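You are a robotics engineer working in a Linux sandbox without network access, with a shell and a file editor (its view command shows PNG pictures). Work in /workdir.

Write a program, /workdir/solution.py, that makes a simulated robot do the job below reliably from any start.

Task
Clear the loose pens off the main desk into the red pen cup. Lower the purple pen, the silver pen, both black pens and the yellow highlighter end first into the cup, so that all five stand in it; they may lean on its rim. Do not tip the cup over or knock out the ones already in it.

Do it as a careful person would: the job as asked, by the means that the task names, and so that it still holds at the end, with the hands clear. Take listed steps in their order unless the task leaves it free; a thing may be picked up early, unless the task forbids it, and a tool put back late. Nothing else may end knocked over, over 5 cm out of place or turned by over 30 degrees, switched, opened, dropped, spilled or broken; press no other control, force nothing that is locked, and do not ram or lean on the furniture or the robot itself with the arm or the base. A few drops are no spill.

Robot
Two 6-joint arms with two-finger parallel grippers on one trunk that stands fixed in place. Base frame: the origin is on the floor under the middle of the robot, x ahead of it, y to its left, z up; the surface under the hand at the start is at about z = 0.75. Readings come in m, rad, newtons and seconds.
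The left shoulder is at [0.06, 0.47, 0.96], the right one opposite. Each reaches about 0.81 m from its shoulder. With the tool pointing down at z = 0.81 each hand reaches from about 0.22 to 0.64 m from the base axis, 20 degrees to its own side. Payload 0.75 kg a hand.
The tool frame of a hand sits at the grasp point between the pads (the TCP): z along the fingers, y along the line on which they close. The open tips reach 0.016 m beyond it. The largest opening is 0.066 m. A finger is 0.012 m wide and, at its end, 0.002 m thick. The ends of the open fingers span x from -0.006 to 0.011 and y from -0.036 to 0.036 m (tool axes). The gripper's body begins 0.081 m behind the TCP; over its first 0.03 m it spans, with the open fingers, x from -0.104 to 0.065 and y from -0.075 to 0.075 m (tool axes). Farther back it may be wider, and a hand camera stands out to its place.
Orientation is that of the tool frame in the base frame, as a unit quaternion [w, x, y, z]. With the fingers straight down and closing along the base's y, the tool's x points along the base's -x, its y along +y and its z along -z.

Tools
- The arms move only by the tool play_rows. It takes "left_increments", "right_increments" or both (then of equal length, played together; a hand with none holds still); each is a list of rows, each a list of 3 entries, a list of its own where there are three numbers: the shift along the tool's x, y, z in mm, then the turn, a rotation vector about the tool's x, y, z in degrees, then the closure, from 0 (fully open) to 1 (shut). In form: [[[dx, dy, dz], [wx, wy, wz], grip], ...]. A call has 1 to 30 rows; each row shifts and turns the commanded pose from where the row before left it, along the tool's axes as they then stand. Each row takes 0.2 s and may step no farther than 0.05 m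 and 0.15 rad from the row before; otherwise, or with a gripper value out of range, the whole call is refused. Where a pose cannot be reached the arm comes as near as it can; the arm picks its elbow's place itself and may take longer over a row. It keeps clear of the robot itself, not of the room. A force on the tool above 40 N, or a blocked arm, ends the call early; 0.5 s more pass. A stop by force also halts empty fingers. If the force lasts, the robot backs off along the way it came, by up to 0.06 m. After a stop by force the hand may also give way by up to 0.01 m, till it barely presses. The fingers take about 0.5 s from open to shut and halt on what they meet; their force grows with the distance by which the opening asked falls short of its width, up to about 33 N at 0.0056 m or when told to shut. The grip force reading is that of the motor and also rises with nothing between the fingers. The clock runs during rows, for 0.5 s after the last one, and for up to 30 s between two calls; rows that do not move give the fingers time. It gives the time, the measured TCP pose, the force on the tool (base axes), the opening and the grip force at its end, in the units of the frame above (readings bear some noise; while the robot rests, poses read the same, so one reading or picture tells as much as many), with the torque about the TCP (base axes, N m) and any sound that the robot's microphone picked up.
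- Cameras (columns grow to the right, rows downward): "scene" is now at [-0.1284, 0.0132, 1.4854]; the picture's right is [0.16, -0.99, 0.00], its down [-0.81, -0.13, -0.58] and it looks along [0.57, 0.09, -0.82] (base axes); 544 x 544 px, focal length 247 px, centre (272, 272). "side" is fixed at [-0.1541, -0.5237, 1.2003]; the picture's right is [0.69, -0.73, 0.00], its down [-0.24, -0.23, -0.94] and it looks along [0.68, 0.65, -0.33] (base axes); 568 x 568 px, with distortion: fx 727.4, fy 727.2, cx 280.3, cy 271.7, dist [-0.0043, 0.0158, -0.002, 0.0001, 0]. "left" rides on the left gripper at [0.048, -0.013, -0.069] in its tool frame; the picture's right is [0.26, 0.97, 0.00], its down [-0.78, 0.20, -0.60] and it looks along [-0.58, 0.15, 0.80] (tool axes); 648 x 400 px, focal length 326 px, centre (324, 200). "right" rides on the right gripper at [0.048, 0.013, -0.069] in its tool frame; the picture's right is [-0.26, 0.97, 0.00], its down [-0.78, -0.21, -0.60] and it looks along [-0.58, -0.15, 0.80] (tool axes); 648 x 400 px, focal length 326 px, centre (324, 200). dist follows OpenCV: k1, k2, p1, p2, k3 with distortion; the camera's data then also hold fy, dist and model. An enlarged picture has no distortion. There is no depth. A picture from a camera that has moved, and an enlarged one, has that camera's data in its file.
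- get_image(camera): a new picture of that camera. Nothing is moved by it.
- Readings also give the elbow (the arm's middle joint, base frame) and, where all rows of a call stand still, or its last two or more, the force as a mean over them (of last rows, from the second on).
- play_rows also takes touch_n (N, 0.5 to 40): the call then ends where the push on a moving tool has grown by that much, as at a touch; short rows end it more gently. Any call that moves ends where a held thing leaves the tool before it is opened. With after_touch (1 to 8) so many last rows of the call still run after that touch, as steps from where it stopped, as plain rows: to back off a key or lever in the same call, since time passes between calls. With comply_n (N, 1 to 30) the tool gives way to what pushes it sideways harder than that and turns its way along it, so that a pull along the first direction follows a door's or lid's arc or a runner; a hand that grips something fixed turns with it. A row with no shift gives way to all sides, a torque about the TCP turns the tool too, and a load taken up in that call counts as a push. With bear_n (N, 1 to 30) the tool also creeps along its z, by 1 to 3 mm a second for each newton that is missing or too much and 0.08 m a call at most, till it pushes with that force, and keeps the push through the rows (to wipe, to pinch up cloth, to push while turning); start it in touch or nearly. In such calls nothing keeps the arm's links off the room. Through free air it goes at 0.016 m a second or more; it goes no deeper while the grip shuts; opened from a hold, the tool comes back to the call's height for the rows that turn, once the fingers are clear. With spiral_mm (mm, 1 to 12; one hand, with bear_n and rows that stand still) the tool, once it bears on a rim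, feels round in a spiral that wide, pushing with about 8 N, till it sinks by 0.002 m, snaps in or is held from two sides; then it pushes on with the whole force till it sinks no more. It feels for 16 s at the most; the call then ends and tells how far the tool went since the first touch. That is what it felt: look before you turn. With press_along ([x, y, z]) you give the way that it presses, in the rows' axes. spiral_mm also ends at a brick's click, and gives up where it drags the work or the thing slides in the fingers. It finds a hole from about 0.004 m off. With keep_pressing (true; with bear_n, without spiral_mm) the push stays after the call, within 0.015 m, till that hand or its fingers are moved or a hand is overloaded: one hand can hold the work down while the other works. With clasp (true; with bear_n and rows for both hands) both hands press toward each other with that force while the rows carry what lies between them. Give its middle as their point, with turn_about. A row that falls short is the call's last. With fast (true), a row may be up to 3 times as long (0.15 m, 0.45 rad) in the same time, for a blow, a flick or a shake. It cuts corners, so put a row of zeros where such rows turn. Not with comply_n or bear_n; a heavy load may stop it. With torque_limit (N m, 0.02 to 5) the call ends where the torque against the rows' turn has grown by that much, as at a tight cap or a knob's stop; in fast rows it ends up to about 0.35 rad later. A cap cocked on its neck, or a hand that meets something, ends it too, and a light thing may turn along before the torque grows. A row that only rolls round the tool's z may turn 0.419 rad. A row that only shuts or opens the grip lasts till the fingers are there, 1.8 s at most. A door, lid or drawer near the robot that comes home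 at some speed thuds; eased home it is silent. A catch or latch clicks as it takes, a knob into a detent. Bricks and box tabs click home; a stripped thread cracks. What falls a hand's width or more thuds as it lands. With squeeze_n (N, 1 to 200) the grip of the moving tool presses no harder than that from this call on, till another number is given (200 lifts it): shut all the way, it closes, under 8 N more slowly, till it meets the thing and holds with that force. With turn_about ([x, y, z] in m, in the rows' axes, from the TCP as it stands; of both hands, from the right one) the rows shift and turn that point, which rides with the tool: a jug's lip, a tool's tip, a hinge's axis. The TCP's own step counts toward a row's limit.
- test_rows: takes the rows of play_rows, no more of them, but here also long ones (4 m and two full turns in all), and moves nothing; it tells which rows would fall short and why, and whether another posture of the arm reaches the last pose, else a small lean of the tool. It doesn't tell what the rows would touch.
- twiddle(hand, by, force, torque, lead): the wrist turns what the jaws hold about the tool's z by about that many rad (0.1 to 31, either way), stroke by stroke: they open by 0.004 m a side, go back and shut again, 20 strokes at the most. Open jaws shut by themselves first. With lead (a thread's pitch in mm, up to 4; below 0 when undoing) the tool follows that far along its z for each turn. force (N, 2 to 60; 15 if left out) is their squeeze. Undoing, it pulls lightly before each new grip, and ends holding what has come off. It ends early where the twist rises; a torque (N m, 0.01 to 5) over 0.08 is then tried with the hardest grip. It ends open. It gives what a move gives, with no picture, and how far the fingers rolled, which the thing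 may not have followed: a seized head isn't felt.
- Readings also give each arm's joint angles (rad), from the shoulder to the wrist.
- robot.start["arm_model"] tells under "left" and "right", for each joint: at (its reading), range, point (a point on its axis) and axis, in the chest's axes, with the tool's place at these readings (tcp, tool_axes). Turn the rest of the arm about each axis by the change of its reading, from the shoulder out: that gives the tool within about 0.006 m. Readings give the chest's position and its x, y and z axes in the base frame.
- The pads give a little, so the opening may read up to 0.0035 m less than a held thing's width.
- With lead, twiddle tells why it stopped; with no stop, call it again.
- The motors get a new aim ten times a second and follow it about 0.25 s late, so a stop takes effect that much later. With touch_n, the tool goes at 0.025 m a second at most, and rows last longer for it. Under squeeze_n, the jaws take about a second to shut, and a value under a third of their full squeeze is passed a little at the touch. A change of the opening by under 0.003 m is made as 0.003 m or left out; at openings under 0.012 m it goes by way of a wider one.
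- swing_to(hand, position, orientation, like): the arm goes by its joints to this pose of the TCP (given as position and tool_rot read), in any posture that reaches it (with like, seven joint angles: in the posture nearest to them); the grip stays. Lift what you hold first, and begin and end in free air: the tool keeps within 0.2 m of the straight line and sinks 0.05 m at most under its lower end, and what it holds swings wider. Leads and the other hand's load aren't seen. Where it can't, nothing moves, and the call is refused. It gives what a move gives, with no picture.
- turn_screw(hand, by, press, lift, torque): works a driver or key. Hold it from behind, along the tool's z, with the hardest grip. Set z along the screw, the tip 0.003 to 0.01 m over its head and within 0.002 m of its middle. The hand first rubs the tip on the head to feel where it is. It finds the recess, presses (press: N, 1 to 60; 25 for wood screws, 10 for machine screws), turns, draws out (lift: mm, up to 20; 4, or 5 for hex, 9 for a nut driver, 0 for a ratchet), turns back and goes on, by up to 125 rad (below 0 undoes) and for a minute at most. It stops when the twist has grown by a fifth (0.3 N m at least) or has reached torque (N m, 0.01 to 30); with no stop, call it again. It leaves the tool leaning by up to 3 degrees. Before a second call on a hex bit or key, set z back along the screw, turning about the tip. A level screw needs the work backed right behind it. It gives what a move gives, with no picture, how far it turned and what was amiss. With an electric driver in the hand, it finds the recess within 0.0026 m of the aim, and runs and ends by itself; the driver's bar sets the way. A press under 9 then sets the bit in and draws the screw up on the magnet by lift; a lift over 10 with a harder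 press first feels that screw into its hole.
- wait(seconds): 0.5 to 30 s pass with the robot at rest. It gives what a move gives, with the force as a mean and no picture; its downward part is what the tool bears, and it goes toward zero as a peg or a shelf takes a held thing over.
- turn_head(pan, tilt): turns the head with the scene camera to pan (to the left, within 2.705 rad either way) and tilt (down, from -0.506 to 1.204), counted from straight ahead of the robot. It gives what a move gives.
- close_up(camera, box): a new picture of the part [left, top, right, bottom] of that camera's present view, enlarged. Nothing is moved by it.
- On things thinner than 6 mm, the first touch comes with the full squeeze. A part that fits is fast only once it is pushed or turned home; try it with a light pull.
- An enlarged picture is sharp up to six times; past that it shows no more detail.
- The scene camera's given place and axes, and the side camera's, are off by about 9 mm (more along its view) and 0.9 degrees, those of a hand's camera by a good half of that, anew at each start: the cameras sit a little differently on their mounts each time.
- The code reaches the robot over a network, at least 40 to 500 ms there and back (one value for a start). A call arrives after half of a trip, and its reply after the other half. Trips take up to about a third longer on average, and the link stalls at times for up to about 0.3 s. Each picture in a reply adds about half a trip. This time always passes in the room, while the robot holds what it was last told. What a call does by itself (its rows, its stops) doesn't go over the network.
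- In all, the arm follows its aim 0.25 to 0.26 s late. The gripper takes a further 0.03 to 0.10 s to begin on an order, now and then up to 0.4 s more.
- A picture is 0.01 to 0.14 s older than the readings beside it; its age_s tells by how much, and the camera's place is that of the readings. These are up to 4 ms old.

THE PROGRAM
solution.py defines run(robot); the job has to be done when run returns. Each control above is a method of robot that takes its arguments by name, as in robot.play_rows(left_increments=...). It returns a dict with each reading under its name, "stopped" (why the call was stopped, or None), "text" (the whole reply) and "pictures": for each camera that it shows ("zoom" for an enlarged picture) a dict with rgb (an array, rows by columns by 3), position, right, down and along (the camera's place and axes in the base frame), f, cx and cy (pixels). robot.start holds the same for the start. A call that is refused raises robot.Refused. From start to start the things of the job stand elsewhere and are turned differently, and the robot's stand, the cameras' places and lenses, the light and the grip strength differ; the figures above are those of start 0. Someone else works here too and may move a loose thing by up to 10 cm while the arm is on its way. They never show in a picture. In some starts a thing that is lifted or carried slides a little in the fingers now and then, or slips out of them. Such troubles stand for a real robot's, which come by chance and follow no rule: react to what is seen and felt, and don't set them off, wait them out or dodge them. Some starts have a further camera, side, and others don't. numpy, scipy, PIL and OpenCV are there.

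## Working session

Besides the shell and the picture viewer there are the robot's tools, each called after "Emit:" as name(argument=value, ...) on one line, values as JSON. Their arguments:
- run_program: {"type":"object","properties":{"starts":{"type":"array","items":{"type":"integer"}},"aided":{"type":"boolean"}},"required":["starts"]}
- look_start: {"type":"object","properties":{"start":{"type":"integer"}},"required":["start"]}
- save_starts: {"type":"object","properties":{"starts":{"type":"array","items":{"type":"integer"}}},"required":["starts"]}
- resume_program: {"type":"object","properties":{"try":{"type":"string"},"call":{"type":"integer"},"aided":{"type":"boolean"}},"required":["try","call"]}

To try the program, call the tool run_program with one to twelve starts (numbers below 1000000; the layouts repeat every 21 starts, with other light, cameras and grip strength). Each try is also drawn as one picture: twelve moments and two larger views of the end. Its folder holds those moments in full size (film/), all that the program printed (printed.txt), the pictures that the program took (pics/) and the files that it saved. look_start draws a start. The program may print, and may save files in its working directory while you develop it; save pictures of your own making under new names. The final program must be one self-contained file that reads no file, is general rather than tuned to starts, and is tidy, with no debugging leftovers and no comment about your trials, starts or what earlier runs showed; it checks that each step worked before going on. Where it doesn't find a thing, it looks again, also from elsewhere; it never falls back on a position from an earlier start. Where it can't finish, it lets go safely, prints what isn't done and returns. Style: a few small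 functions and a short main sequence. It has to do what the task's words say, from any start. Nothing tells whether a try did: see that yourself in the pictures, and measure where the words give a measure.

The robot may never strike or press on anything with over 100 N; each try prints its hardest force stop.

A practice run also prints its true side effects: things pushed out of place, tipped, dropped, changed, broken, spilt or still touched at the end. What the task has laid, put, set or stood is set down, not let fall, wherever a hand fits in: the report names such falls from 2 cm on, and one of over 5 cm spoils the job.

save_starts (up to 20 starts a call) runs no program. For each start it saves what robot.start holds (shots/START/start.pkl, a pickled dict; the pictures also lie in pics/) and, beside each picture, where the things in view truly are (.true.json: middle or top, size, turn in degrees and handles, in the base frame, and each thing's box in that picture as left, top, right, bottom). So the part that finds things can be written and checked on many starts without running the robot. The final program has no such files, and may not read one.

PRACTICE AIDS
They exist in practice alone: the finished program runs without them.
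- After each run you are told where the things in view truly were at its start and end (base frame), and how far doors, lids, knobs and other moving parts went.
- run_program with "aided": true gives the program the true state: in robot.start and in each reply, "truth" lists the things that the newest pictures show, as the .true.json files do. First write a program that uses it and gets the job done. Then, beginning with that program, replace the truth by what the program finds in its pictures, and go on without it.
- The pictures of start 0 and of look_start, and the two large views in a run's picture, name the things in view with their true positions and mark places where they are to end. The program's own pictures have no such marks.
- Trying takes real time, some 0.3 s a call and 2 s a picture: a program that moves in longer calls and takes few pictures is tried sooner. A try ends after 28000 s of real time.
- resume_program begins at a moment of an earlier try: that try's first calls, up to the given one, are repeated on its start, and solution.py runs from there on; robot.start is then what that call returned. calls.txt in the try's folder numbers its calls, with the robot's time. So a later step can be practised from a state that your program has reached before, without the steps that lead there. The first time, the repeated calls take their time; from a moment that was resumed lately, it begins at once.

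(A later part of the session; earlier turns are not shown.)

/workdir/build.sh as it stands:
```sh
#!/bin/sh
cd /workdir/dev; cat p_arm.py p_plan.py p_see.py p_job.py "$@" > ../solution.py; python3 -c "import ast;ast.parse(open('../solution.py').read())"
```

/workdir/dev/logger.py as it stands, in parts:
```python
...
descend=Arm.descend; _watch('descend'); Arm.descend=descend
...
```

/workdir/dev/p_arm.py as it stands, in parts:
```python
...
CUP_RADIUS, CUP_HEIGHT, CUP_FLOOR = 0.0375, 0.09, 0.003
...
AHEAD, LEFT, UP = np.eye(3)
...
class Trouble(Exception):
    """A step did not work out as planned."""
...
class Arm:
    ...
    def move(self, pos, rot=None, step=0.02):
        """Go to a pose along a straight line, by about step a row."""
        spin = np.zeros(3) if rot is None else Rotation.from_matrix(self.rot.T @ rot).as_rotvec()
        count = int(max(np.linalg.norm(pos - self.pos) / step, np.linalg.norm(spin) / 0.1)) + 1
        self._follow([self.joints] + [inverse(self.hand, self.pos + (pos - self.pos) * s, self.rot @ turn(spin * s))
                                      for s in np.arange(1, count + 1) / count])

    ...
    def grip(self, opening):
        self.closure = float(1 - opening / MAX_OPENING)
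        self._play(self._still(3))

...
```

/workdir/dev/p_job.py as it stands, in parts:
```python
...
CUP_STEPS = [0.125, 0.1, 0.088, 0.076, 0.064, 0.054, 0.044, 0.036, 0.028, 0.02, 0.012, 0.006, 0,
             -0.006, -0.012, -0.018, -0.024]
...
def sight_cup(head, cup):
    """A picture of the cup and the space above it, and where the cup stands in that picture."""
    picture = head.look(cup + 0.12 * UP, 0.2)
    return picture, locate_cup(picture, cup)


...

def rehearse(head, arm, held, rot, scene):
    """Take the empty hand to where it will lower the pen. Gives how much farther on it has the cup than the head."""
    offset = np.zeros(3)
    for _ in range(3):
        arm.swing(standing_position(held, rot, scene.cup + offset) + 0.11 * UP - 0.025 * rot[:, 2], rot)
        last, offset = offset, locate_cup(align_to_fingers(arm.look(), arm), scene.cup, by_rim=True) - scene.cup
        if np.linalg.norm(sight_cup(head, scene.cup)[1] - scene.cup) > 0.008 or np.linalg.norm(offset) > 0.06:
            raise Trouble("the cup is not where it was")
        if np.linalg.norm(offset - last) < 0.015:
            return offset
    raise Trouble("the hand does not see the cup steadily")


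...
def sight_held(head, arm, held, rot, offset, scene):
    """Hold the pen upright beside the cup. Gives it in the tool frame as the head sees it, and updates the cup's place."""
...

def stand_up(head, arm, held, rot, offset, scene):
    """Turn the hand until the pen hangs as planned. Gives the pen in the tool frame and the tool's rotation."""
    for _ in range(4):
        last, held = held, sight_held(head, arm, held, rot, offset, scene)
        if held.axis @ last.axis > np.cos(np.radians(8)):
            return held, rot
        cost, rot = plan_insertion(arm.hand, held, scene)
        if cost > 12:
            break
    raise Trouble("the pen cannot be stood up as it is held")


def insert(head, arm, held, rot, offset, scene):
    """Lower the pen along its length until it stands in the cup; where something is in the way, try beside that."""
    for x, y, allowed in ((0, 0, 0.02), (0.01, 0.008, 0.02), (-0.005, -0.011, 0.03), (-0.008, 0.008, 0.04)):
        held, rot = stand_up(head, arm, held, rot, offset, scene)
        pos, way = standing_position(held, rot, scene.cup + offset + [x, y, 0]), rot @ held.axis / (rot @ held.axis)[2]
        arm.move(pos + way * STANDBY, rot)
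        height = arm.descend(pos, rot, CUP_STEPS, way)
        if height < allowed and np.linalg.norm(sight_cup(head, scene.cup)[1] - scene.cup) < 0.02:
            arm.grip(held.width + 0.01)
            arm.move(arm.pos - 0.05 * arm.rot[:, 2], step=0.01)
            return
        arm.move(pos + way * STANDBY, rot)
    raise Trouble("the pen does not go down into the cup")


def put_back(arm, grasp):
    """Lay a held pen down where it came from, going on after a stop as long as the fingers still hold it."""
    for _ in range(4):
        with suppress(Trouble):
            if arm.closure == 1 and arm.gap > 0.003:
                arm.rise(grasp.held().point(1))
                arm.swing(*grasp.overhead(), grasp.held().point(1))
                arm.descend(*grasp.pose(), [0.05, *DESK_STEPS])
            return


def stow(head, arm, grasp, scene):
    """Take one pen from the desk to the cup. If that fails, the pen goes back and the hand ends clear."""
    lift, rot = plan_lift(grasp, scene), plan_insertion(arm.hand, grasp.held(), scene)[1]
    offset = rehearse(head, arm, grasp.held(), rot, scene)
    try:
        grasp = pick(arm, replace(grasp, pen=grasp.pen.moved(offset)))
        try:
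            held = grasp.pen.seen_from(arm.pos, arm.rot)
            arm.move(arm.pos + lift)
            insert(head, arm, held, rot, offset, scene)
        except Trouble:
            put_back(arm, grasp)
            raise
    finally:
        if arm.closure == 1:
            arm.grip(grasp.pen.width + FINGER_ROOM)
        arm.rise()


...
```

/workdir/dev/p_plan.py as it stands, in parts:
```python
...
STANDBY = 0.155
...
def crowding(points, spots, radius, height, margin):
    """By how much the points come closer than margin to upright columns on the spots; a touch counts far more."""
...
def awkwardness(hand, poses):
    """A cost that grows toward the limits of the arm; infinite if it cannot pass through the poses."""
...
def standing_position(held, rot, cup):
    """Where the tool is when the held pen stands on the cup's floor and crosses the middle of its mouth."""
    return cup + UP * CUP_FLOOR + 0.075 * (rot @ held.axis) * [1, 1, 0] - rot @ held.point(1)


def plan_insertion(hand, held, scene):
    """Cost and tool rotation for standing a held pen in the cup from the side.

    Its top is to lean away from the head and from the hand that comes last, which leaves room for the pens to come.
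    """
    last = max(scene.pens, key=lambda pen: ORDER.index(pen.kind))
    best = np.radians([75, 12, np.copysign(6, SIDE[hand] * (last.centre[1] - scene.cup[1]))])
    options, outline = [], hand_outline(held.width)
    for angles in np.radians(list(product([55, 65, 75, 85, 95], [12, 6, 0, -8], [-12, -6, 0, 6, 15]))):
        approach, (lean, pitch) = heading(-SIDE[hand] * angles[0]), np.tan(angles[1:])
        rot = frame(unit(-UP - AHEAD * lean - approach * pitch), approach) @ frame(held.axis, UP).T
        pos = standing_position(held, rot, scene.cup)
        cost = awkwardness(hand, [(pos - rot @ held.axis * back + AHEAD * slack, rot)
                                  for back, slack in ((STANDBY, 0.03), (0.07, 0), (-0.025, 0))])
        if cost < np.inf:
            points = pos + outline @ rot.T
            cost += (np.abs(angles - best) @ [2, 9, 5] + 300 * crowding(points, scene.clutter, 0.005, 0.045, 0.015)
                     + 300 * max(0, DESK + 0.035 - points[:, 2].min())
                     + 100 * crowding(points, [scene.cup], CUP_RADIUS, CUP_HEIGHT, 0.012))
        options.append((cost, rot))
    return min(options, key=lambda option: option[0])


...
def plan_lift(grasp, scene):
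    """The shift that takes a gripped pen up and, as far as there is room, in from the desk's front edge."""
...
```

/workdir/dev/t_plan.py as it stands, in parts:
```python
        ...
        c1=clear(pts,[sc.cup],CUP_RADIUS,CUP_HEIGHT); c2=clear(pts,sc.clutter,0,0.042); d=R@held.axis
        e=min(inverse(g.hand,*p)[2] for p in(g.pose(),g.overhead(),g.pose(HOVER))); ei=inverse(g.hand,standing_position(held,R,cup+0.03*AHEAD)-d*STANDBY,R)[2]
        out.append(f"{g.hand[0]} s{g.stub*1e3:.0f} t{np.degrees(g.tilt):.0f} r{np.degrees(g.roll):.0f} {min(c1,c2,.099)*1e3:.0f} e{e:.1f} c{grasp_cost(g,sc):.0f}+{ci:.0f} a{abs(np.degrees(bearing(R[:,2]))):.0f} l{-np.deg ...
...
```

```bash
cd /workdir/dev; python3 - <<'E'
p='p_plan.py'; s=open(p).read()
s=s.replace('def plan_insertion(hand, held, scene):','def plan_insertion(hand, held, scene, offset=0.0):')
s=s.replace('''        cost = awkwardness(hand, [(pos - rot @ held.axis * back + AHEAD * slack, rot)
                                  for back, slack in ((STANDBY, 0.03), (0.07, 0), (-0.025, 0))])''','''        cost = awkwardness(hand, [(pos + offset - rot @ held.axis * back + AHEAD * slack, rot)
                                  for back, slack in ((STANDBY, 0.012), (0.07, 0), (-0.025, 0))])''')
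s=s.replace('@ [2, 9, 5]','@ [2, 8, 9]').replace('[-12, -6, 0, 6, 15]','[-6, 0, 6, 15]')
s=s.replace('100 * crowding(points, [scene.cup], CUP_RADIUS, CUP_HEIGHT, 0.012))','50 * crowding(points, [scene.cup], CUP_RADIUS, CUP_HEIGHT - 0.006, 0.008))')
open(p,'w').write(s)
p='p_job.py'; s=open(p).read()
s=s.replace('''def rehearse(head, arm, held, rot, scene):
    """Take the empty hand to where it will lower the pen. Gives how much farther on it has the cup than the head."""
    offset = np.zeros(3)
''','''def rehearse(head, arm, held, scene):
    """Take the empty hand to where it will lower the pen. Gives how much farther on it has the cup than the head."""
    rot, offset = plan_insertion(arm.hand, held, scene)[1], np.zeros(3)
''')
old=s[s.index('def stand_up'):s.index('def put_back')]
new='''def stand_up(head, arm, held, offset, scene):
    """Turn the hand until the pen hangs as planned. Gives the pen in the tool frame and the tool's rotation."""
    for _ in range(4):
        cost, rot = plan_insertion(arm.hand, held, scene, offset)
        if cost > 15:
            break
        last, held = held, sight_held(head, arm, held, rot, offset, scene)
        if held.axis @ last.axis > np.cos(np.radians(8)):
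            return held, rot
    raise Trouble("the pen cannot be stood up as it is held")


def insert(head, arm, held, offset, scene):
    """Lower the pen along its length until it stands in the cup; where something is in the way, try beside that."""
    for x, y, allowed in ((0, 0, 0.02), (0.01, 0.008, 0.02), (-0.005, -0.011, 0.03), (-0.008, 0.008, 0.04)):
        held, rot = stand_up(head, arm, held, offset, scene)
        pos, way = standing_position(held, rot, scene.cup + offset + [x, y, 0]), rot @ held.axis / (rot @ held.axis)[2]
        arm.move(pos + way * STANDBY, rot)
        height = arm.descend(pos, rot, CUP_STEPS, way)
        if height < allowed and np.linalg.norm(sight_cup(head, scene.cup)[1] - scene.cup) < 0.02:
            arm.grip(held.width + 0.01)
            arm.move(arm.pos - 0.05 * arm.rot[:, 2], step=0.01)
            return
        arm.move(pos + way * STANDBY, rot)
    raise Trouble("the pen does not go down into the cup")


'''
s=s.replace(old,new)
s=s.replace('''    lift, rot = plan_lift(grasp, scene), plan_insertion(arm.hand, grasp.held(), scene)[1]
    offset = rehearse(head, arm, grasp.held(), rot, scene)
''','''    lift, offset = plan_lift(grasp, scene), rehearse(head, arm, grasp.held(), scene)
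''').replace('insert(head, arm, held, rot, offset, scene)','insert(head, arm, held, offset, scene)')
open(p,'w').write(s)
E
cd ..; ./build.sh logger.py; cd dev; sed -i 's/cup+0.03\*AHEAD/cup+0.0*AHEAD/' t_plan.py
(python3 t_plan.py 0 1 2 3 4 5 6 7 8 9 10 > /tmp/a.txt & python3 t_plan.py 11 12 13 14 15 16 17 18 19 20 > /tmp/b.txt; wait); cat /tmp/a.txt /tmp/b.txt
```

```text
0 l s25 t30 r0 62 e1.4 c4+1 a71 l9,5 e0.9 | l s25 t30 r0 92 e1.5 c4+1 a71 l9,5 e0.9 | r s25 t30 r0 99 e1.8 c4+4 a71 l-8,-0 e1.0 | r s25 t30 r0 99 e1.5 c4+4 a71 l-8,-0 e1.0 | l s19 t30 r0 67 e1.2 c4+1 a71 l9,5 e0.9
1 l s25 t30 r0 87 e1.7 c4+0 a81 l10,6 e1.1 | l s25 t30 r0 49 e1.4 c4+0 a81 l10,6 e1.1 | r s25 t30 r0 99 e1.7 c4+1 a73 l12,0 e1.0 | r s25 t30 r-7 99 e2.1 c5+1 a73 l12,0 e0.9 | r s19 t20 r0 86 e1.6 c4+1 a71 l14,5 e1.0
2 l s25 t30 r0 20 e1.1 c4+0 a71 l9,5 e1.1 | l s25 t30 r0 83 e1.5 c4+0 a71 l9,5 e1.1 | r s25 t30 r0 99 e1.4 c4+3 a71 l9,-5 e0.9 | r s25 t30 r0 99 e1.3 c4+3 a71 l9,-5 e0.9 | r s19 t30 r0 74 e1.3 c4+2 a71 l9,-5 e0.9
3 l s25 t20 r7 15 e1.7 c6+1 a80 l12,0 e1.4 | l s25 t38 r0 18 e1.6 c5+0 a83 l10,6 e1.3 | r s25 t30 r0 43 e1.3 c4+1 a82 l12,-0 e0.9 | r s25 t20 r0 99 e1.8 c5+1 a71 l14,5 e1.0 | r s19 t30 r13 23 e1.4 c7+1 a82 l12,-0 e0.9
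4 l s25 t20 r0 20 e1.2 c5+1 a80 l12,-0 e1.3 | l s25 t30 r0 25 e1.1 c4+0 a81 l10,6 e1.3 | r s25 t30 r0 84 e1.9 c4+0 a84 l13,6 e1.1 | r s25 t10 r0 99 e2.0 c6+1 a81 l15,14 e1.2 | r s19 t38 r0 99 e2.1 c4+0 a87 l13,6 e0.9
5 l s25 t30 r0 37 e1.7 c4+0 a81 l10,6 e1.0 | l s25 t30 r0 89 e1.4 c4+0 a81 l10,6 e1.0 | r s25 t30 r-7 99 e2.1 c5+1 a69 l8,5 e1.0 | r s25 t30 r0 99 e2.3 c4+1 a69 l8,5 e1.0 | r s19 t30 r0 99 e1.7 c3+1 a69 l8,5 e1.0
6 l s25 t20 r7 15 e1.3 c6+2 a67 l6,0 e1.0 | l s25 t30 r0 86 e1.1 c4+1 a68 l3,5 e1.1 | r s25 t30 r0 99 e1.8 c4+2 a68 l6,-0 e0.9 | r s25 t20 r0 99 e1.8 c5+1 a70 l12,-0 e0.9 | r s19 t30 r0 94 e1.5 c4+2 a68 l6,-0 e1.0
7 l s25 t30 r0 42 e1.9 c4+0 a81 l10,6 e1.5 | l s25 t30 r0 19 e1.5 c5+0 a81 l10,6 e1.5 | r s25 t30 r0 99 e1.8 c4+0 a84 l13,6 e1.3 | r s25 t30 r0 99 e1.6 c4+0 a84 l13,6 e1.3 | r s19 t20 r0 60 e1.9 c6+0 a81 l13,6 e1.5
8 l s25 t30 r-7 23 e1.6 c5+0 a81 l10,6 e1.4 | l s25 t30 r0 18 e1.8 c4+0 a81 l10,6 e1.4 | r s25 t30 r0 99 e1.8 c4+1 a82 l12,-0 e1.0 | r s25 t30 r0 91 e1.5 c4+1 a82 l12,-0 e1.0 | r s19 t20 r0 44 e1.3 c4+0 a81 l13,6 e1.0
9 l s25 t30 r7 33 e1.6 c5+0 a81 l10,6 e1.3 | l s25 t30 r0 75 e1.6 c4+0 a81 l10,6 e1.3 | r s25 t30 r0 99 e1.7 c4+1 a82 l12,0 e0.9 | r s25 t30 r0 99 e1.9 c4+1 a82 l12,0 e0.9 | r s19 t20 r0 68 e1.5 c4+0 a81 l13,6 e1.0
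10 l s35 t20 r7 16 e1.3 c7+2 a81 l13,-6 e1.0 | l s25 t30 r0 33 e1.4 c4+0 a81 l10,6 e1.2 | r s25 t30 r-7 99 e2.1 c5+0 a84 l13,6 e0.9 | r s25 t30 r0 99 e1.9 c6+0 a84 l13,6 e0.9 | r s19 t30 r0 90 e1.9 c4+0 a84 l13,6 e1.0
11 l s25 t30 r7 28 e0.8 c6+0 a81 l10,6 e1.5 | l s25 t30 r0 71 e1.7 c4+0 a81 l10,6 e1.5 | r s25 t30 r0 99 e2.1 c5+0 a84 l13,6 e1.1 | r s25 t30 r-7 99 e2.1 c5+0 a84 l13,6 e1.1 | r s19 t20 r-13 86 e0.8 c9+0 a81 l13,6 e1.3
12 l s25 t30 r0 50 e1.5 c4+1 a68 l3,5 e1.0 | l s25 t30 r0 32 e1.0 c4+1 a68 l3,5 e1.0 | r s25 t30 r0 99 e1.8 c4+4 a71 l-8,-0 e1.0 | r s25 t30 r0 99 e1.6 c4+4 a71 l-8,-0 e1.0 | r s19 t30 r0 63 e1.1 c4+4 a71 l-8,-0 e1.0
13 l s25 t30 r0 31 e1.8 c5+0 a81 l10,6 e1.2 | l s25 t30 r0 66 e1.6 c4+0 a81 l10,6 e1.2 | r s25 t30 r0 99 e2.2 c4+0 a74 l14,5 e1.0 | r s25 t30 r-7 99 e2.2 c6+0 a74 l14,5 e1.0 | r s19 t30 r0 52 e1.6 c4+0 a84 l13,6 e0.9
14 l s25 t30 r-7 77 e1.9 c6+0 a81 l10,6 e1.0 | l s25 t30 r0 90 e1.7 c4+0 a81 l10,6 e1.0 | r s25 t30 r0 99 e1.8 c4+3 a68 l3,-5 e1.1 | r s25 t30 r0 99 e2.1 c4+3 a68 l3,-5 e1.1 | r s19 t30 r0 99 e1.7 c3+3 a70 l-6,6 e0.9
15 l s25 t10 r13 17 e1.0 c9+3 a81 l15,-14 e1.2 | l s25 t30 r0 39 e1.7 c4+0 a81 l10,6 e1.5 | r s25 t30 r0 99 e1.9 c4+1 a82 l12,-0 e1.0 | r s25 t30 r0 76 e1.5 c4+1 a82 l12,0 e1.0 | r s19 t30 r0 57 e1.5 c4+1 a79 l7,6 e0.9
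16 l s25 t30 r0 25 e1.7 c4+0 a81 l10,6 e1.5 | l s25 t38 r-13 7 e1.7 c32+0 a83 l10,6 e1.4 | r s25 t30 r0 99 e1.7 c4+2 a79 l6,-0 e1.0 | r s25 t20 r0 99 e1.8 c5+1 a80 l12,0 e1.0 | r s19 t30 r0 26 e1.1 c4+2 a79 l6,-0 e1.0
17 l s25 t30 r0 47 e1.8 c4+0 a71 l9,5 e1.0 | l s25 t30 r0 45 e1.5 c4+0 a71 l9,5 e1.0 | r s25 t30 r0 99 e2.1 c4+1 a69 l8,5 e0.9 | r s25 t30 r0 99 e2.1 c4+1 a69 l8,5 e0.9 | l s19 t30 r7 31 e0.9 c5+0 a71 l9,5 e1.0
18 l s45 t20 r0 16 e1.3 c7+3 a71 l14,-5 e1.0 | l s25 t30 r0 29 e1.3 c5+0 a81 l10,6 e1.1 | r s25 t30 r0 99 e1.7 c4+1 a69 l8,5 e1.0 | r s25 t20 r0 99 e1.6 c5+0 a71 l14,5 e1.0 | r s19 t20 r0 65 e0.9 c4+1 a81 l13,6 e0.9
19 l s25 t10 r-13 35 e1.0 c9+4 a59 l15,-5 e1.1 | l s25 t30 r0 29 e0.9 c4+0 a71 l9,5 e1.1 | r s25 t30 r0 99 e1.5 c4+3 a68 l3,-5 e1.0 | r s25 t30 r0 99 e2.0 c4+3 a68 l3,-5 e1.0 | r s19 t30 r0 87 e1.2 c4+3 a68 l3,-5 e1.0
20 l s25 t30 r0 54 e1.9 c4+0 a81 l10,6 e1.4 | l s25 t30 r0 59 e1.5 c4+0 a81 l10,6 e1.4 | r s25 t30 r0 99 e1.7 c4+0 a84 l13,6 e1.3 | r s25 t30 r0 99 e2.1 c4+0 a84 l13,6 e1.3 | r s19 t38 r13 15 e1.8 c12+0 a87 l13,6 e1.2
```

Emit:
run_program(starts=[147,149,166,159,153,161,157,164,148,152,155,154], aided=true)

```text
start 147: the program ran to its end; ended at 677 s after 393 calls; force stops 0; side effects: none; picture: runs/017_start147/film.png
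truly, at the start (base frame, m): pen middle [0.49, 0.186, 0.755], turned -154.0 degrees; red pen cup top [0.543, 0.026, 0.753], turned 44.0 degrees; pen middle [0.45, 0.11, 0.755], turned 0.0 degrees; pen middle [0.478, -0.154, 0.755], turned -6.0 degrees; pen cup middle [0.543, 0.026, 0.795], turned 44.0 degrees; pen middle [0.435, -0.215, 0.755], turned 165.0 degrees; highlighter middle [0.392, -0.06, 0.757], turned 107.0 degrees; cable tray box middle [0.465, 0.398, 0.771], turned -91.0 degrees; monitor lead middle [0.715, -0.157, 0.782]
truly, at the end (base frame, m): pen middle [0.545, 0.053, 0.818], turned 33.0 degrees; red pen cup top [0.546, 0.031, 0.753], turned 47.0 degrees; pen middle [0.561, 0.024, 0.816], turned -158.0 degrees; pen middle [0.531, 0.03, 0.815], turned 40.0 degrees; pen cup middle [0.546, 0.031, 0.795], turned 47.0 degrees; pen middle [0.566, 0.035, 0.82], turned 31.0 degrees; highlighter middle [0.538, 0.019, 0.814], turned 121.0 degrees; cable tray box middle [0.465, 0.398, 0.771], turned -91.0 degrees; monitor arm elbow middle [0.758, -0.485, 1.02], turned to 0.0 degrees (shut -30.0, open 20.0); cat figure middle [0.69, 0.445, 0.797], turned -90.0 degrees; desk bowl middle [0.69, 0.455, 0.785], turned -90.0 degrees
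truly, parts that move: monitor arm elbow turns from -30 (shut) to 20 (open) degrees: 0 at the start, 0 to 0 on the way, 0 at the end; desk monitor turns from -25 (shut) to 25 (open) degrees: 0 at the start, 0 to 0 on the way, 0 at the end
black: the pen is not where it was
yellow: out of reach
All five pens stand in the cup.

start 149: the program ran to its end; ended at 564 s after 346 calls; force stops 0; side effects: none; picture: runs/017_start149/film.png
truly, at the start (base frame, m): pen middle [0.642, 0.196, 0.755], turned -4.0 degrees; red pen cup top [0.544, 0.029, 0.753], turned -50.0 degrees; pen middle [0.476, 0.125, 0.755], turned 4.0 degrees; pen middle [0.615, -0.175, 0.755], turned -174.0 degrees; pen cup middle [0.544, 0.029, 0.795], turned -50.0 degrees; pen middle [0.603, -0.223, 0.755], turned -7.0 degrees; highlighter middle [0.57, -0.08, 0.757], turned -143.0 degrees
truly, at the end (base frame, m): pen middle [0.566, 0.055, 0.816], turned 159.0 degrees; red pen cup top [0.552, 0.05, 0.753], turned -57.0 degrees; pen middle [0.545, 0.068, 0.817], turned -123.0 degrees; pen middle [0.564, 0.027, 0.823], turned -34.0 degrees; pen cup middle [0.552, 0.05, 0.795], turned -57.0 degrees; pen middle [0.525, 0.053, 0.824], turned 149.0 degrees; highlighter middle [0.549, 0.048, 0.814], turned -10.0 degrees; cable tray box middle [0.515, 0.398, 0.771], turned -91.0 degrees
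truly, parts that move: monitor arm elbow turns from -30 (shut) to 20 (open) degrees: 0 at the start, 0 to 0 on the way, 0 at the end; desk monitor turns from -25 (shut) to 25 (open) degrees: 0 at the start, 0 to 0 on the way, 0 at the end
All five pens stand in the cup.

start 166: the program ran to its end; ended at 771 s after 477 calls; force stops 0; side effects: none; picture: runs/017_start166/film.png
truly, at the start (base frame, m): pen middle [0.562, 0.242, 0.755], turned 91.0 degrees; red pen cup top [0.568, 0.041, 0.753], turned -165.0 degrees; pen middle [0.427, 0.105, 0.755], turned -132.0 degrees; pen middle [0.441, -0.159, 0.755], turned 147.0 degrees; pen cup middle [0.568, 0.041, 0.795], turned -165.0 degrees; pen middle [0.445, -0.225, 0.755], turned 2.0 degrees; highlighter middle [0.496, -0.072, 0.757], turned 170.0 degrees; cable tray box middle [0.465, 0.398, 0.771], turned -91.0 degrees
truly, at the end (base frame, m): pen middle [0.549, 0.063, 0.818], turned 82.0 degrees; red pen cup top [0.567, 0.05, 0.753], turned -166.0 degrees; pen middle [0.566, 0.068, 0.819], turned -86.0 degrees; pen middle [0.551, 0.027, 0.824], turned -131.0 degrees; pen cup middle [0.567, 0.05, 0.795], turned -166.0 degrees; pen middle [0.564, 0.036, 0.815], turned 115.0 degrees; highlighter middle [0.577, 0.051, 0.809], turned 67.0 degrees; cable tray box middle [0.465, 0.398, 0.771], turned -91.0 degrees; cat figure middle [0.68, 0.439, 0.797], turned -82.0 degrees; monitor arm elbow middle [0.758, -0.485, 1.02], turned to 0.0 degrees (shut -30.0, open 20.0); desk bowl middle [0.679, 0.449, 0.785], turned -81.0 degrees
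truly, parts that move: monitor arm elbow turns from -30 (shut) to 20 (open) degrees: 0 at the start, 0 to 0 on the way, 0 at the end; desk monitor turns from -25 (shut) to 25 (open) degrees: 0 at the start, 0 to 0 on the way, 0 at the end
purple: the pen is not where it was
purple: the fingers did not close on the pen
purple: the pen does not stay in its place
purple: the fingers did not close on the pen
All five pens stand in the cup.

start 159: the program ran to its end; ended at 689 s after 338 calls; force stops 0; side effects: none; picture: runs/017_start159/film.png
truly, at the start (base frame, m): pen middle [0.495, 0.191, 0.755], turned 25.0 degrees; red pen cup top [0.577, 0.018, 0.753], turned 65.0 degrees; pen middle [0.562, 0.111, 0.755], turned -167.0 degrees; pen middle [0.426, -0.136, 0.755], turned 179.0 degrees; pen cup middle [0.577, 0.018, 0.795], turned 65.0 degrees; pen middle [0.485, -0.232, 0.755], turned -31.0 degrees; highlighter middle [0.549, -0.083, 0.757], turned -179.0 degrees; cable tray box middle [0.465, 0.398, 0.771], turned -91.0 degrees
truly, at the end (base frame, m): pen middle [0.561, 0.031, 0.818], turned -99.0 degrees; red pen cup top [0.578, 0.017, 0.753], turned 64.0 degrees; pen middle [0.603, 0.023, 0.823], turned 31.0 degrees; pen middle [0.569, 0.002, 0.818], turned -102.0 degrees; pen cup middle [0.578, 0.017, 0.795], turned 64.0 degrees; pen middle [0.566, 0.015, 0.818], turned 61.0 degrees; highlighter middle [0.583, 0.024, 0.809], turned 99.0 degrees; cable tray box middle [0.465, 0.398, 0.771], turned -91.0 degrees; monitor arm elbow middle [0.758, -0.485, 1.02], turned to 0.0 degrees (shut -30.0, open 20.0); cat figure middle [0.69, 0.445, 0.797], turned -90.0 degrees; desk bowl middle [0.69, 0.455, 0.785],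 turned -90.0 degrees
truly, parts that move: monitor arm elbow turns from -30 (shut) to 20 (open) degrees: 0 at the start, 0 to 0 on the way, 0 at the end; desk monitor turns from -25 (shut) to 25 (open) degrees: 0 at the start, 0 to 0 on the way, 0 at the end
yellow: stopped in row 4 (right hand): the held thing left the tool; the commanded pose is now the measured one
yellow: it is not in sight
yellow: it is not in sight
yellow: it is not in sight
yellow: it is not in sight
yellow: it is not in sight
Not in the cup: yellow

start 153: the program ran to its end; ended at 525 s after 297 calls; force stops 0; side effects: none; picture: runs/017_start153/film.png
truly, at the start (base frame, m): pen middle [0.548, 0.132, 0.755], turned 156.0 degrees; red pen cup top [0.552, -0.032, 0.753], turned 71.0 degrees; pen middle [0.464, 0.056, 0.755], turned 15.0 degrees; pen middle [0.443, -0.18, 0.755], turned -160.0 degrees; pen cup middle [0.552, -0.032, 0.795], turned 71.0 degrees; pen middle [0.422, -0.278, 0.755], turned 144.0 degrees; highlighter middle [0.45, -0.12, 0.757], turned 0.0 degrees; cable tray box middle [0.465, 0.348, 0.771], turned -91.0 degrees
truly, at the end (base frame, m): pen middle [0.594, -0.043, 0.824], turned -14.0 degrees; red pen cup top [0.571, -0.028, 0.753], turned 70.0 degrees; pen middle [0.576, -0.013, 0.816], turned -155.0 degrees; pen middle [0.591, -0.02, 0.821], turned 36.0 degrees; pen cup middle [0.571, -0.028, 0.795], turned 70.0 degrees; pen middle [0.588, -0.033, 0.817], turned 33.0 degrees; highlighter middle [0.557, -0.038, 0.814], turned 15.0 degrees; cable tray box middle [0.465, 0.348, 0.771], turned -91.0 degrees; cat figure middle [0.69, 0.395, 0.797], turned -90.0 degrees; desk bowl middle [0.69, 0.405, 0.785], turned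 -90.0 degrees; monitor arm elbow middle [0.758, -0.535, 1.02], turned to 0.0 degrees (shut -30.0, open 20.0); monitor lead middle [0.715, -0.207, 0.782]
truly, parts that move: monitor arm elbow turns from -30 (shut) to 20 (open) degrees: 0 at the start, 0 to 0 on the way, 0 at the end; desk monitor turns from -25 (shut) to 25 (open) degrees: 0 at the start, 0 to 0 on the way, 0 at the end
All five pens stand in the cup.

start 161: the program ran to its end; ended at 762 s after 447 calls; force stops 0; side effects: none; picture: runs/017_start161/film.png
truly, at the start (base frame, m): pen middle [0.448, 0.15, 0.755], turned -176.0 degrees; red pen cup top [0.557, 0.042, 0.753], turned 106.0 degrees; pen middle [0.454, 0.117, 0.755], turned -2.0 degrees; pen middle [0.443, -0.172, 0.755], turned -7.0 degrees; pen cup middle [0.557, 0.042, 0.795], turned 106.0 degrees; pen middle [0.423, -0.211, 0.755], turned -175.0 degrees; highlighter middle [0.419, -0.122, 0.757], turned -3.0 degrees
truly, at the end (base frame, m): pen middle [0.548, 0.07, 0.816], turned -116.0 degrees; red pen cup top [0.565, 0.075, 0.753], turned 121.0 degrees; pen middle [0.559, 0.085, 0.815], turned -56.0 degrees; pen middle [0.553, 0.059, 0.818], turned 112.0 degrees; pen cup middle [0.565, 0.075, 0.795], turned 121.0 degrees; pen middle [0.563, 0.057, 0.818], turned -68.0 degrees; highlighter middle [0.569, 0.098, 0.813], turned -28.0 degrees; cable tray box middle [0.465, 0.398, 0.771], turned -91.0 degrees; monitor arm elbow middle [0.758, -0.485, 1.02], turned to 0.0 degrees (shut -30.0, open 20.0); cat figure middle [0.69, 0.445, 0.797], turned -90.0 degrees; desk bowl middle [0.69, 0.455, 0.785], turned -90.0 degrees
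truly, parts that move: monitor arm elbow turns from -30 (shut) to 20 (open) degrees: 0 at the start, 0 to 0 on the way, 0 at the end; desk monitor turns from -25 (shut) to 25 (open) degrees: 0 at the start, 0 to 0 on the way, 0 at the end
yellow: the pen does not go down into the cup
yellow: the pen is not where it was
All five pens stand in the cup.

start 157: the program ran to its end; ended at 662 s after 332 calls; force stops 0; side effects: none; picture: runs/017_start157/film.png
truly, at the start (base frame, m): pen middle [0.556, 0.133, 0.755], turned 138.0 degrees; red pen cup top [0.483, -0.017, 0.753], turned -40.0 degrees; pen middle [0.393, 0.003, 0.755], turned -98.0 degrees; pen middle [0.46, -0.2, 0.755], turned 0.0 degrees; pen cup middle [0.483, -0.017, 0.795], turned -40.0 degrees; pen middle [0.444, -0.268, 0.755], turned 8.0 degrees; highlighter middle [0.449, -0.169, 0.757], turned 5.0 degrees; cable tray box middle [0.465, 0.348, 0.771], turned -91.0 degrees; monitor lead middle [0.715, -0.207, 0.782]
truly, at the end (base frame, m): pen middle [0.503, -0.015, 0.815], turned -7.0 degrees; red pen cup top [0.491, -0.023, 0.753], turned -39.0 degrees; pen middle [0.487, -0.005, 0.817], turned -129.0 degrees; pen middle [0.509, -0.036, 0.822], turned 177.0 degrees; pen cup middle [0.491, -0.023, 0.795], turned -39.0 degrees; pen middle [0.511, -0.027, 0.82], turned 172.0 degrees; highlighter middle [0.494, -0.027, 0.812], turned -147.0 degrees; cable tray box middle [0.465, 0.348, 0.771], turned -91.0 degrees; cat figure middle [0.69, 0.395, 0.797], turned -90.0 degrees; desk bowl middle [0.69, 0.405, 0.785], turned -90.0 degrees; monitor arm elbow middle [0.758, -0.535, 1.02], turned to 0.0 degrees (shut -30.0, open 20.0); monitor lead middle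 [0.715, -0.207, 0.782]
truly, parts that move: monitor arm elbow turns from -30 (shut) to 20 (open) degrees: 0 at the start, 0 to 0 on the way, 0 at the end; desk monitor turns from -25 (shut) to 25 (open) degrees: 0 at the start, 0 to 0 on the way, 0 at the end
purple: the pen is not where it was
All five pens stand in the cup.

start 164: the program ran to its end; ended at 582 s after 331 calls; force stops 0; side effects: none; picture: runs/017_start164/film.png
truly, at the start (base frame, m): pen middle [0.41, 0.13, 0.755], turned 0.0 degrees; red pen cup top [0.525, -0.024, 0.753], turned 124.0 degrees; pen middle [0.46, 0.088, 0.755], turned -9.0 degrees; pen middle [0.402, -0.202, 0.755], turned -176.0 degrees; pen cup middle [0.525, -0.024, 0.795], turned 124.0 degrees; pen middle [0.38, -0.25, 0.755], turned -15.0 degrees; highlighter middle [0.353, -0.097, 0.757], turned 65.0 degrees; cable tray box middle [0.415, 0.348, 0.771], turned -91.0 degrees
truly, at the end (base frame, m): pen middle [0.54, -0.005, 0.816], turned -108.0 degrees; red pen cup top [0.548, -0.02, 0.753], turned 127.0 degrees; pen middle [0.569, -0.003, 0.822], turned -73.0 degrees; pen middle [0.546, -0.012, 0.817], turned 74.0 degrees; pen cup middle [0.548, -0.02, 0.795], turned 127.0 degrees; pen middle [0.553, -0.004, 0.817], turned -108.0 degrees; highlighter middle [0.569, -0.019, 0.814], turned 53.0 degrees; cable tray box middle [0.415, 0.348, 0.771], turned -91.0 degrees; cat figure middle [0.64, 0.395, 0.797], turned -90.0 degrees; desk bowl middle [0.64, 0.405, 0.785], turned -90.0 degrees; monitor arm elbow middle [0.708, -0.535, 1.02], turned to 0.0 degrees (shut -30.0, open 20.0); monitor lead middle [0.665, -0.207, 0.782]; desk monitor middle [0.817, -0.368, 1.023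], turned to 0.0 degrees (shut -25.0, open 25.0)
truly, parts that move: monitor arm elbow turns from -30 (shut) to 20 (open) degrees: 0 at the start, 0 to 0 on the way, 0 at the end; desk monitor turns from -25 (shut) to 25 (open) degrees: 0 at the start, 0 to 0 on the way, 0 at the end
silver: the pen is not where it was
All five pens stand in the cup.

start 148: the program ran to its end; ended at 534 s after 326 calls; force stops 0; side effects: none; picture: runs/017_start148/film.png
truly, at the start (base frame, m): pen middle [0.436, 0.142, 0.755], turned -171.0 degrees; red pen cup top [0.528, 0.015, 0.753], turned 149.0 degrees; pen middle [0.501, 0.103, 0.755], turned 2.0 degrees; pen middle [0.451, -0.141, 0.755], turned 178.0 degrees; pen cup middle [0.528, 0.015, 0.795], turned 149.0 degrees; pen middle [0.424, -0.219, 0.755], turned -171.0 degrees; highlighter middle [0.409, -0.061, 0.757], turned 34.0 degrees; cable tray box middle [0.465, 0.398, 0.771], turned -91.0 degrees
truly, at the end (base frame, m): pen middle [0.529, 0.043, 0.819], turned 32.0 degrees; red pen cup top [0.53, 0.02, 0.753], turned 148.0 degrees; pen middle [0.547, 0.021, 0.816], turned -130.0 degrees; pen middle [0.545, 0.039, 0.822], turned 37.0 degrees; pen cup middle [0.53, 0.02, 0.795], turned 148.0 degrees; pen middle [0.522, -0.003, 0.823], turned -97.0 degrees; highlighter middle [0.529, 0.025, 0.811], turned -158.0 degrees; cable tray box middle [0.465, 0.398, 0.771], turned -91.0 degrees; monitor arm elbow middle [0.758, -0.485, 1.02], turned to 0.0 degrees (shut -30.0, open 20.0); cat figure middle [0.69, 0.445, 0.797], turned -90.0 degrees; desk bowl middle [0.69, 0.455, 0.785], turned -90.0 degrees
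truly, parts that move: monitor arm elbow turns from -30 (shut) to 20 (open) degrees: 0 at the start, 0 to 0 on the way, 0 at the end; desk monitor turns from -25 (shut) to 25 (open) degrees: 0 at the start, 0 to 0 on the way, 0 at the end
All five pens stand in the cup.

start 152: the program ran to its end; ended at 675 s after 319 calls; force stops 1, the hardest at 48 N; side effects: none; picture: runs/017_start152/film.png
truly, at the start (base frame, m): pen middle [0.434, 0.141, 0.755], turned 9.0 degrees; red pen cup top [0.53, -0.002, 0.753], turned 179.0 degrees; pen middle [0.411, 0.061, 0.755], turned 3.0 degrees; pen middle [0.428, -0.237, 0.755], turned 7.0 degrees; pen cup middle [0.53, -0.002, 0.795], turned 179.0 degrees; pen middle [0.41, -0.27, 0.755], turned 0.0 degrees; highlighter middle [0.447, -0.14, 0.757], turned 89.0 degrees; cable tray box middle [0.415, 0.348, 0.771], turned -91.0 degrees; monitor lead middle [0.665, -0.207, 0.782]; monitor arm elbow middle [0.708, -0.535, 1.02], turned to 0.0 degrees (shut -30.0, open 20.0)
truly, at the end (base frame, m): pen middle [0.545, 0.006, 0.815], turned -109.0 degrees; red pen cup top [0.532, -0.002, 0.753], turned 179.0 degrees; pen middle [0.523, 0.018, 0.819], turned -125.0 degrees; pen middle [0.545, -0.013, 0.816], turned -175.0 degrees; pen cup middle [0.532, -0.002, 0.795], turned 179.0 degrees; pen middle [0.537, 0.024, 0.823], turned -141.0 degrees; highlighter middle [0.533, 0.002, 0.814], turned -179.0 degrees; cable tray box middle [0.415, 0.348, 0.771], turned -91.0 degrees; cat figure middle [0.64, 0.395, 0.797], turned -90.0 degrees; desk bowl middle [0.64, 0.405, 0.785], turned -90.0 degrees; monitor arm elbow middle [0.708, -0.535, 1.02], turned to 0.0 degrees (shut -30.0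, open 20.0); monitor lead middle [0.665, -0.207, 0.782]; desk monitor middle [0.817, -0.369, 1.023], turned to 0.0 degrees (shut -25.0, open 25.0)
truly, parts that move: monitor arm elbow turns from -30 (shut) to 20 (open) degrees: 0 at the start, 0 to 0 on the way, 0 at the end; desk monitor turns from -25 (shut) to 25 (open) degrees: 0 at the start, 0 to 0 on the way, 0 at the end
purple: the pen is not where it was
black: stopped in row 4 (right hand): the force on the tool passed its limit at 48 N (the readings are from after the stop); the commanded pose is now the measured one
All five pens stand in the cup.

start 155: the program ran to its end; ended at 879 s after 443 calls; force stops 0; side effects: none; picture: runs/017_start155/film.png
truly, at the start (base frame, m): pen middle [0.568, 0.177, 0.755], turned 7.0 degrees; red pen cup top [0.496, 0.038, 0.753], turned 48.0 degrees; pen middle [0.409, 0.095, 0.755], turned -86.0 degrees; pen middle [0.4, -0.124, 0.755], turned -78.0 degrees; pen cup middle [0.496, 0.038, 0.795], turned 48.0 degrees; pen middle [0.568, -0.191, 0.755], turned -11.0 degrees; highlighter middle [0.503, -0.065, 0.757], turned 25.0 degrees; cable tray box middle [0.465, 0.398, 0.771], turned -91.0 degrees
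truly, at the end (base frame, m): pen middle [0.486, 0.064, 0.82], turned -102.0 degrees; red pen cup top [0.504, 0.05, 0.753], turned 54.0 degrees; pen middle [0.503, 0.033, 0.823], turned 142.0 degrees; pen middle [0.505, 0.069, 0.817], turned -146.0 degrees; pen cup middle [0.504, 0.05, 0.795], turned 54.0 degrees; pen middle [0.51, 0.025, 0.823], turned 85.0 degrees; highlighter middle [0.511, 0.046, 0.808], turned 118.0 degrees; cable tray box middle [0.465, 0.398, 0.771], turned -91.0 degrees; monitor arm elbow middle [0.758, -0.485, 1.02], turned to 0.0 degrees (shut -30.0, open 20.0); cat figure middle [0.69, 0.445, 0.797], turned -90.0 degrees; desk bowl middle [0.69, 0.455, 0.785], turned -90.0 degrees
truly, parts that move: monitor arm elbow turns from -30 (shut) to 20 (open) degrees: 0 at the start, 0 to 0 on the way, 0 at the end; desk monitor turns from -25 (shut) to 25 (open) degrees: 0 at the start, 0 to 0 on the way, 0 at the end
black: it is not in sight
black: it is not in sight
black: it is not in sight
black: it is not in sight
black: it is not in sight
black: it is not in sight
silver: stopped in row 9 (left hand): the held thing left the tool; the commanded pose is now the measured one
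Not in the cup: black

start 154: the program ran to its end; ended at 530 s after 285 calls; force stops 0; side effects: none; picture: runs/017_start154/film.png
truly, at the start (base frame, m): pen middle [0.401, 0.139, 0.755], turned 173.0 degrees; red pen cup top [0.412, -0.024, 0.753], turned -74.0 degrees; pen middle [0.462, 0.104, 0.755], turned 2.0 degrees; pen middle [0.519, -0.167, 0.755], turned -116.0 degrees; pen cup middle [0.412, -0.024, 0.795], turned -74.0 degrees; pen middle [0.419, -0.315, 0.755], turned 101.0 degrees; highlighter middle [0.392, -0.137, 0.757], turned 44.0 degrees; monitor lead middle [0.665, -0.207, 0.782]; cable tray box middle [0.415, 0.348, 0.771], turned -91.0 degrees; monitor arm elbow middle [0.708, -0.535, 1.02], turned to 0.0 degrees (shut -30.0, open 20.0)
truly, at the end (base frame, m): pen middle [0.414, -0.006, 0.817], turned 54.0 degrees; red pen cup top [0.419, -0.024, 0.753], turned -72.0 degrees; pen middle [0.429, -0.004, 0.822], turned -123.0 degrees; pen middle [0.438, -0.023, 0.82], turned 18.0 degrees; pen cup middle [0.419, -0.024, 0.795], turned -72.0 degrees; pen middle [0.437, -0.01, 0.822], turned -123.0 degrees; highlighter middle [0.418, -0.024, 0.811], turned -129.0 degrees; cable tray box middle [0.415, 0.348, 0.771], turned -91.0 degrees; cat figure middle [0.64, 0.395, 0.797], turned -90.0 degrees; desk bowl middle [0.64, 0.405, 0.785], turned -90.0 degrees; monitor arm elbow middle [0.708, -0.535, 1.02], turned to 0.0 degrees (shut -30.0, open 20.0); monitor lead middle [0.665, -0.207, 0.782]; desk monitor middle [0.817, -0.368, 1.023], turned to 0.0 degrees (shut -25.0, open 25.0)
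truly, parts that move: monitor arm elbow turns from -30 (shut) to 20 (open) degrees: 0 at the start, 0 to 0 on the way, 0 at the end; desk monitor turns from -25 (shut) to 25 (open) degrees: 0 at the start, 0 to 0 on the way, 0 at the end; monitor arm link turns from -25 (shut) to 8 (open) degrees: 0 at the start, 0 to 0 on the way, 0 at the end
All five pens stand in the cup.
```

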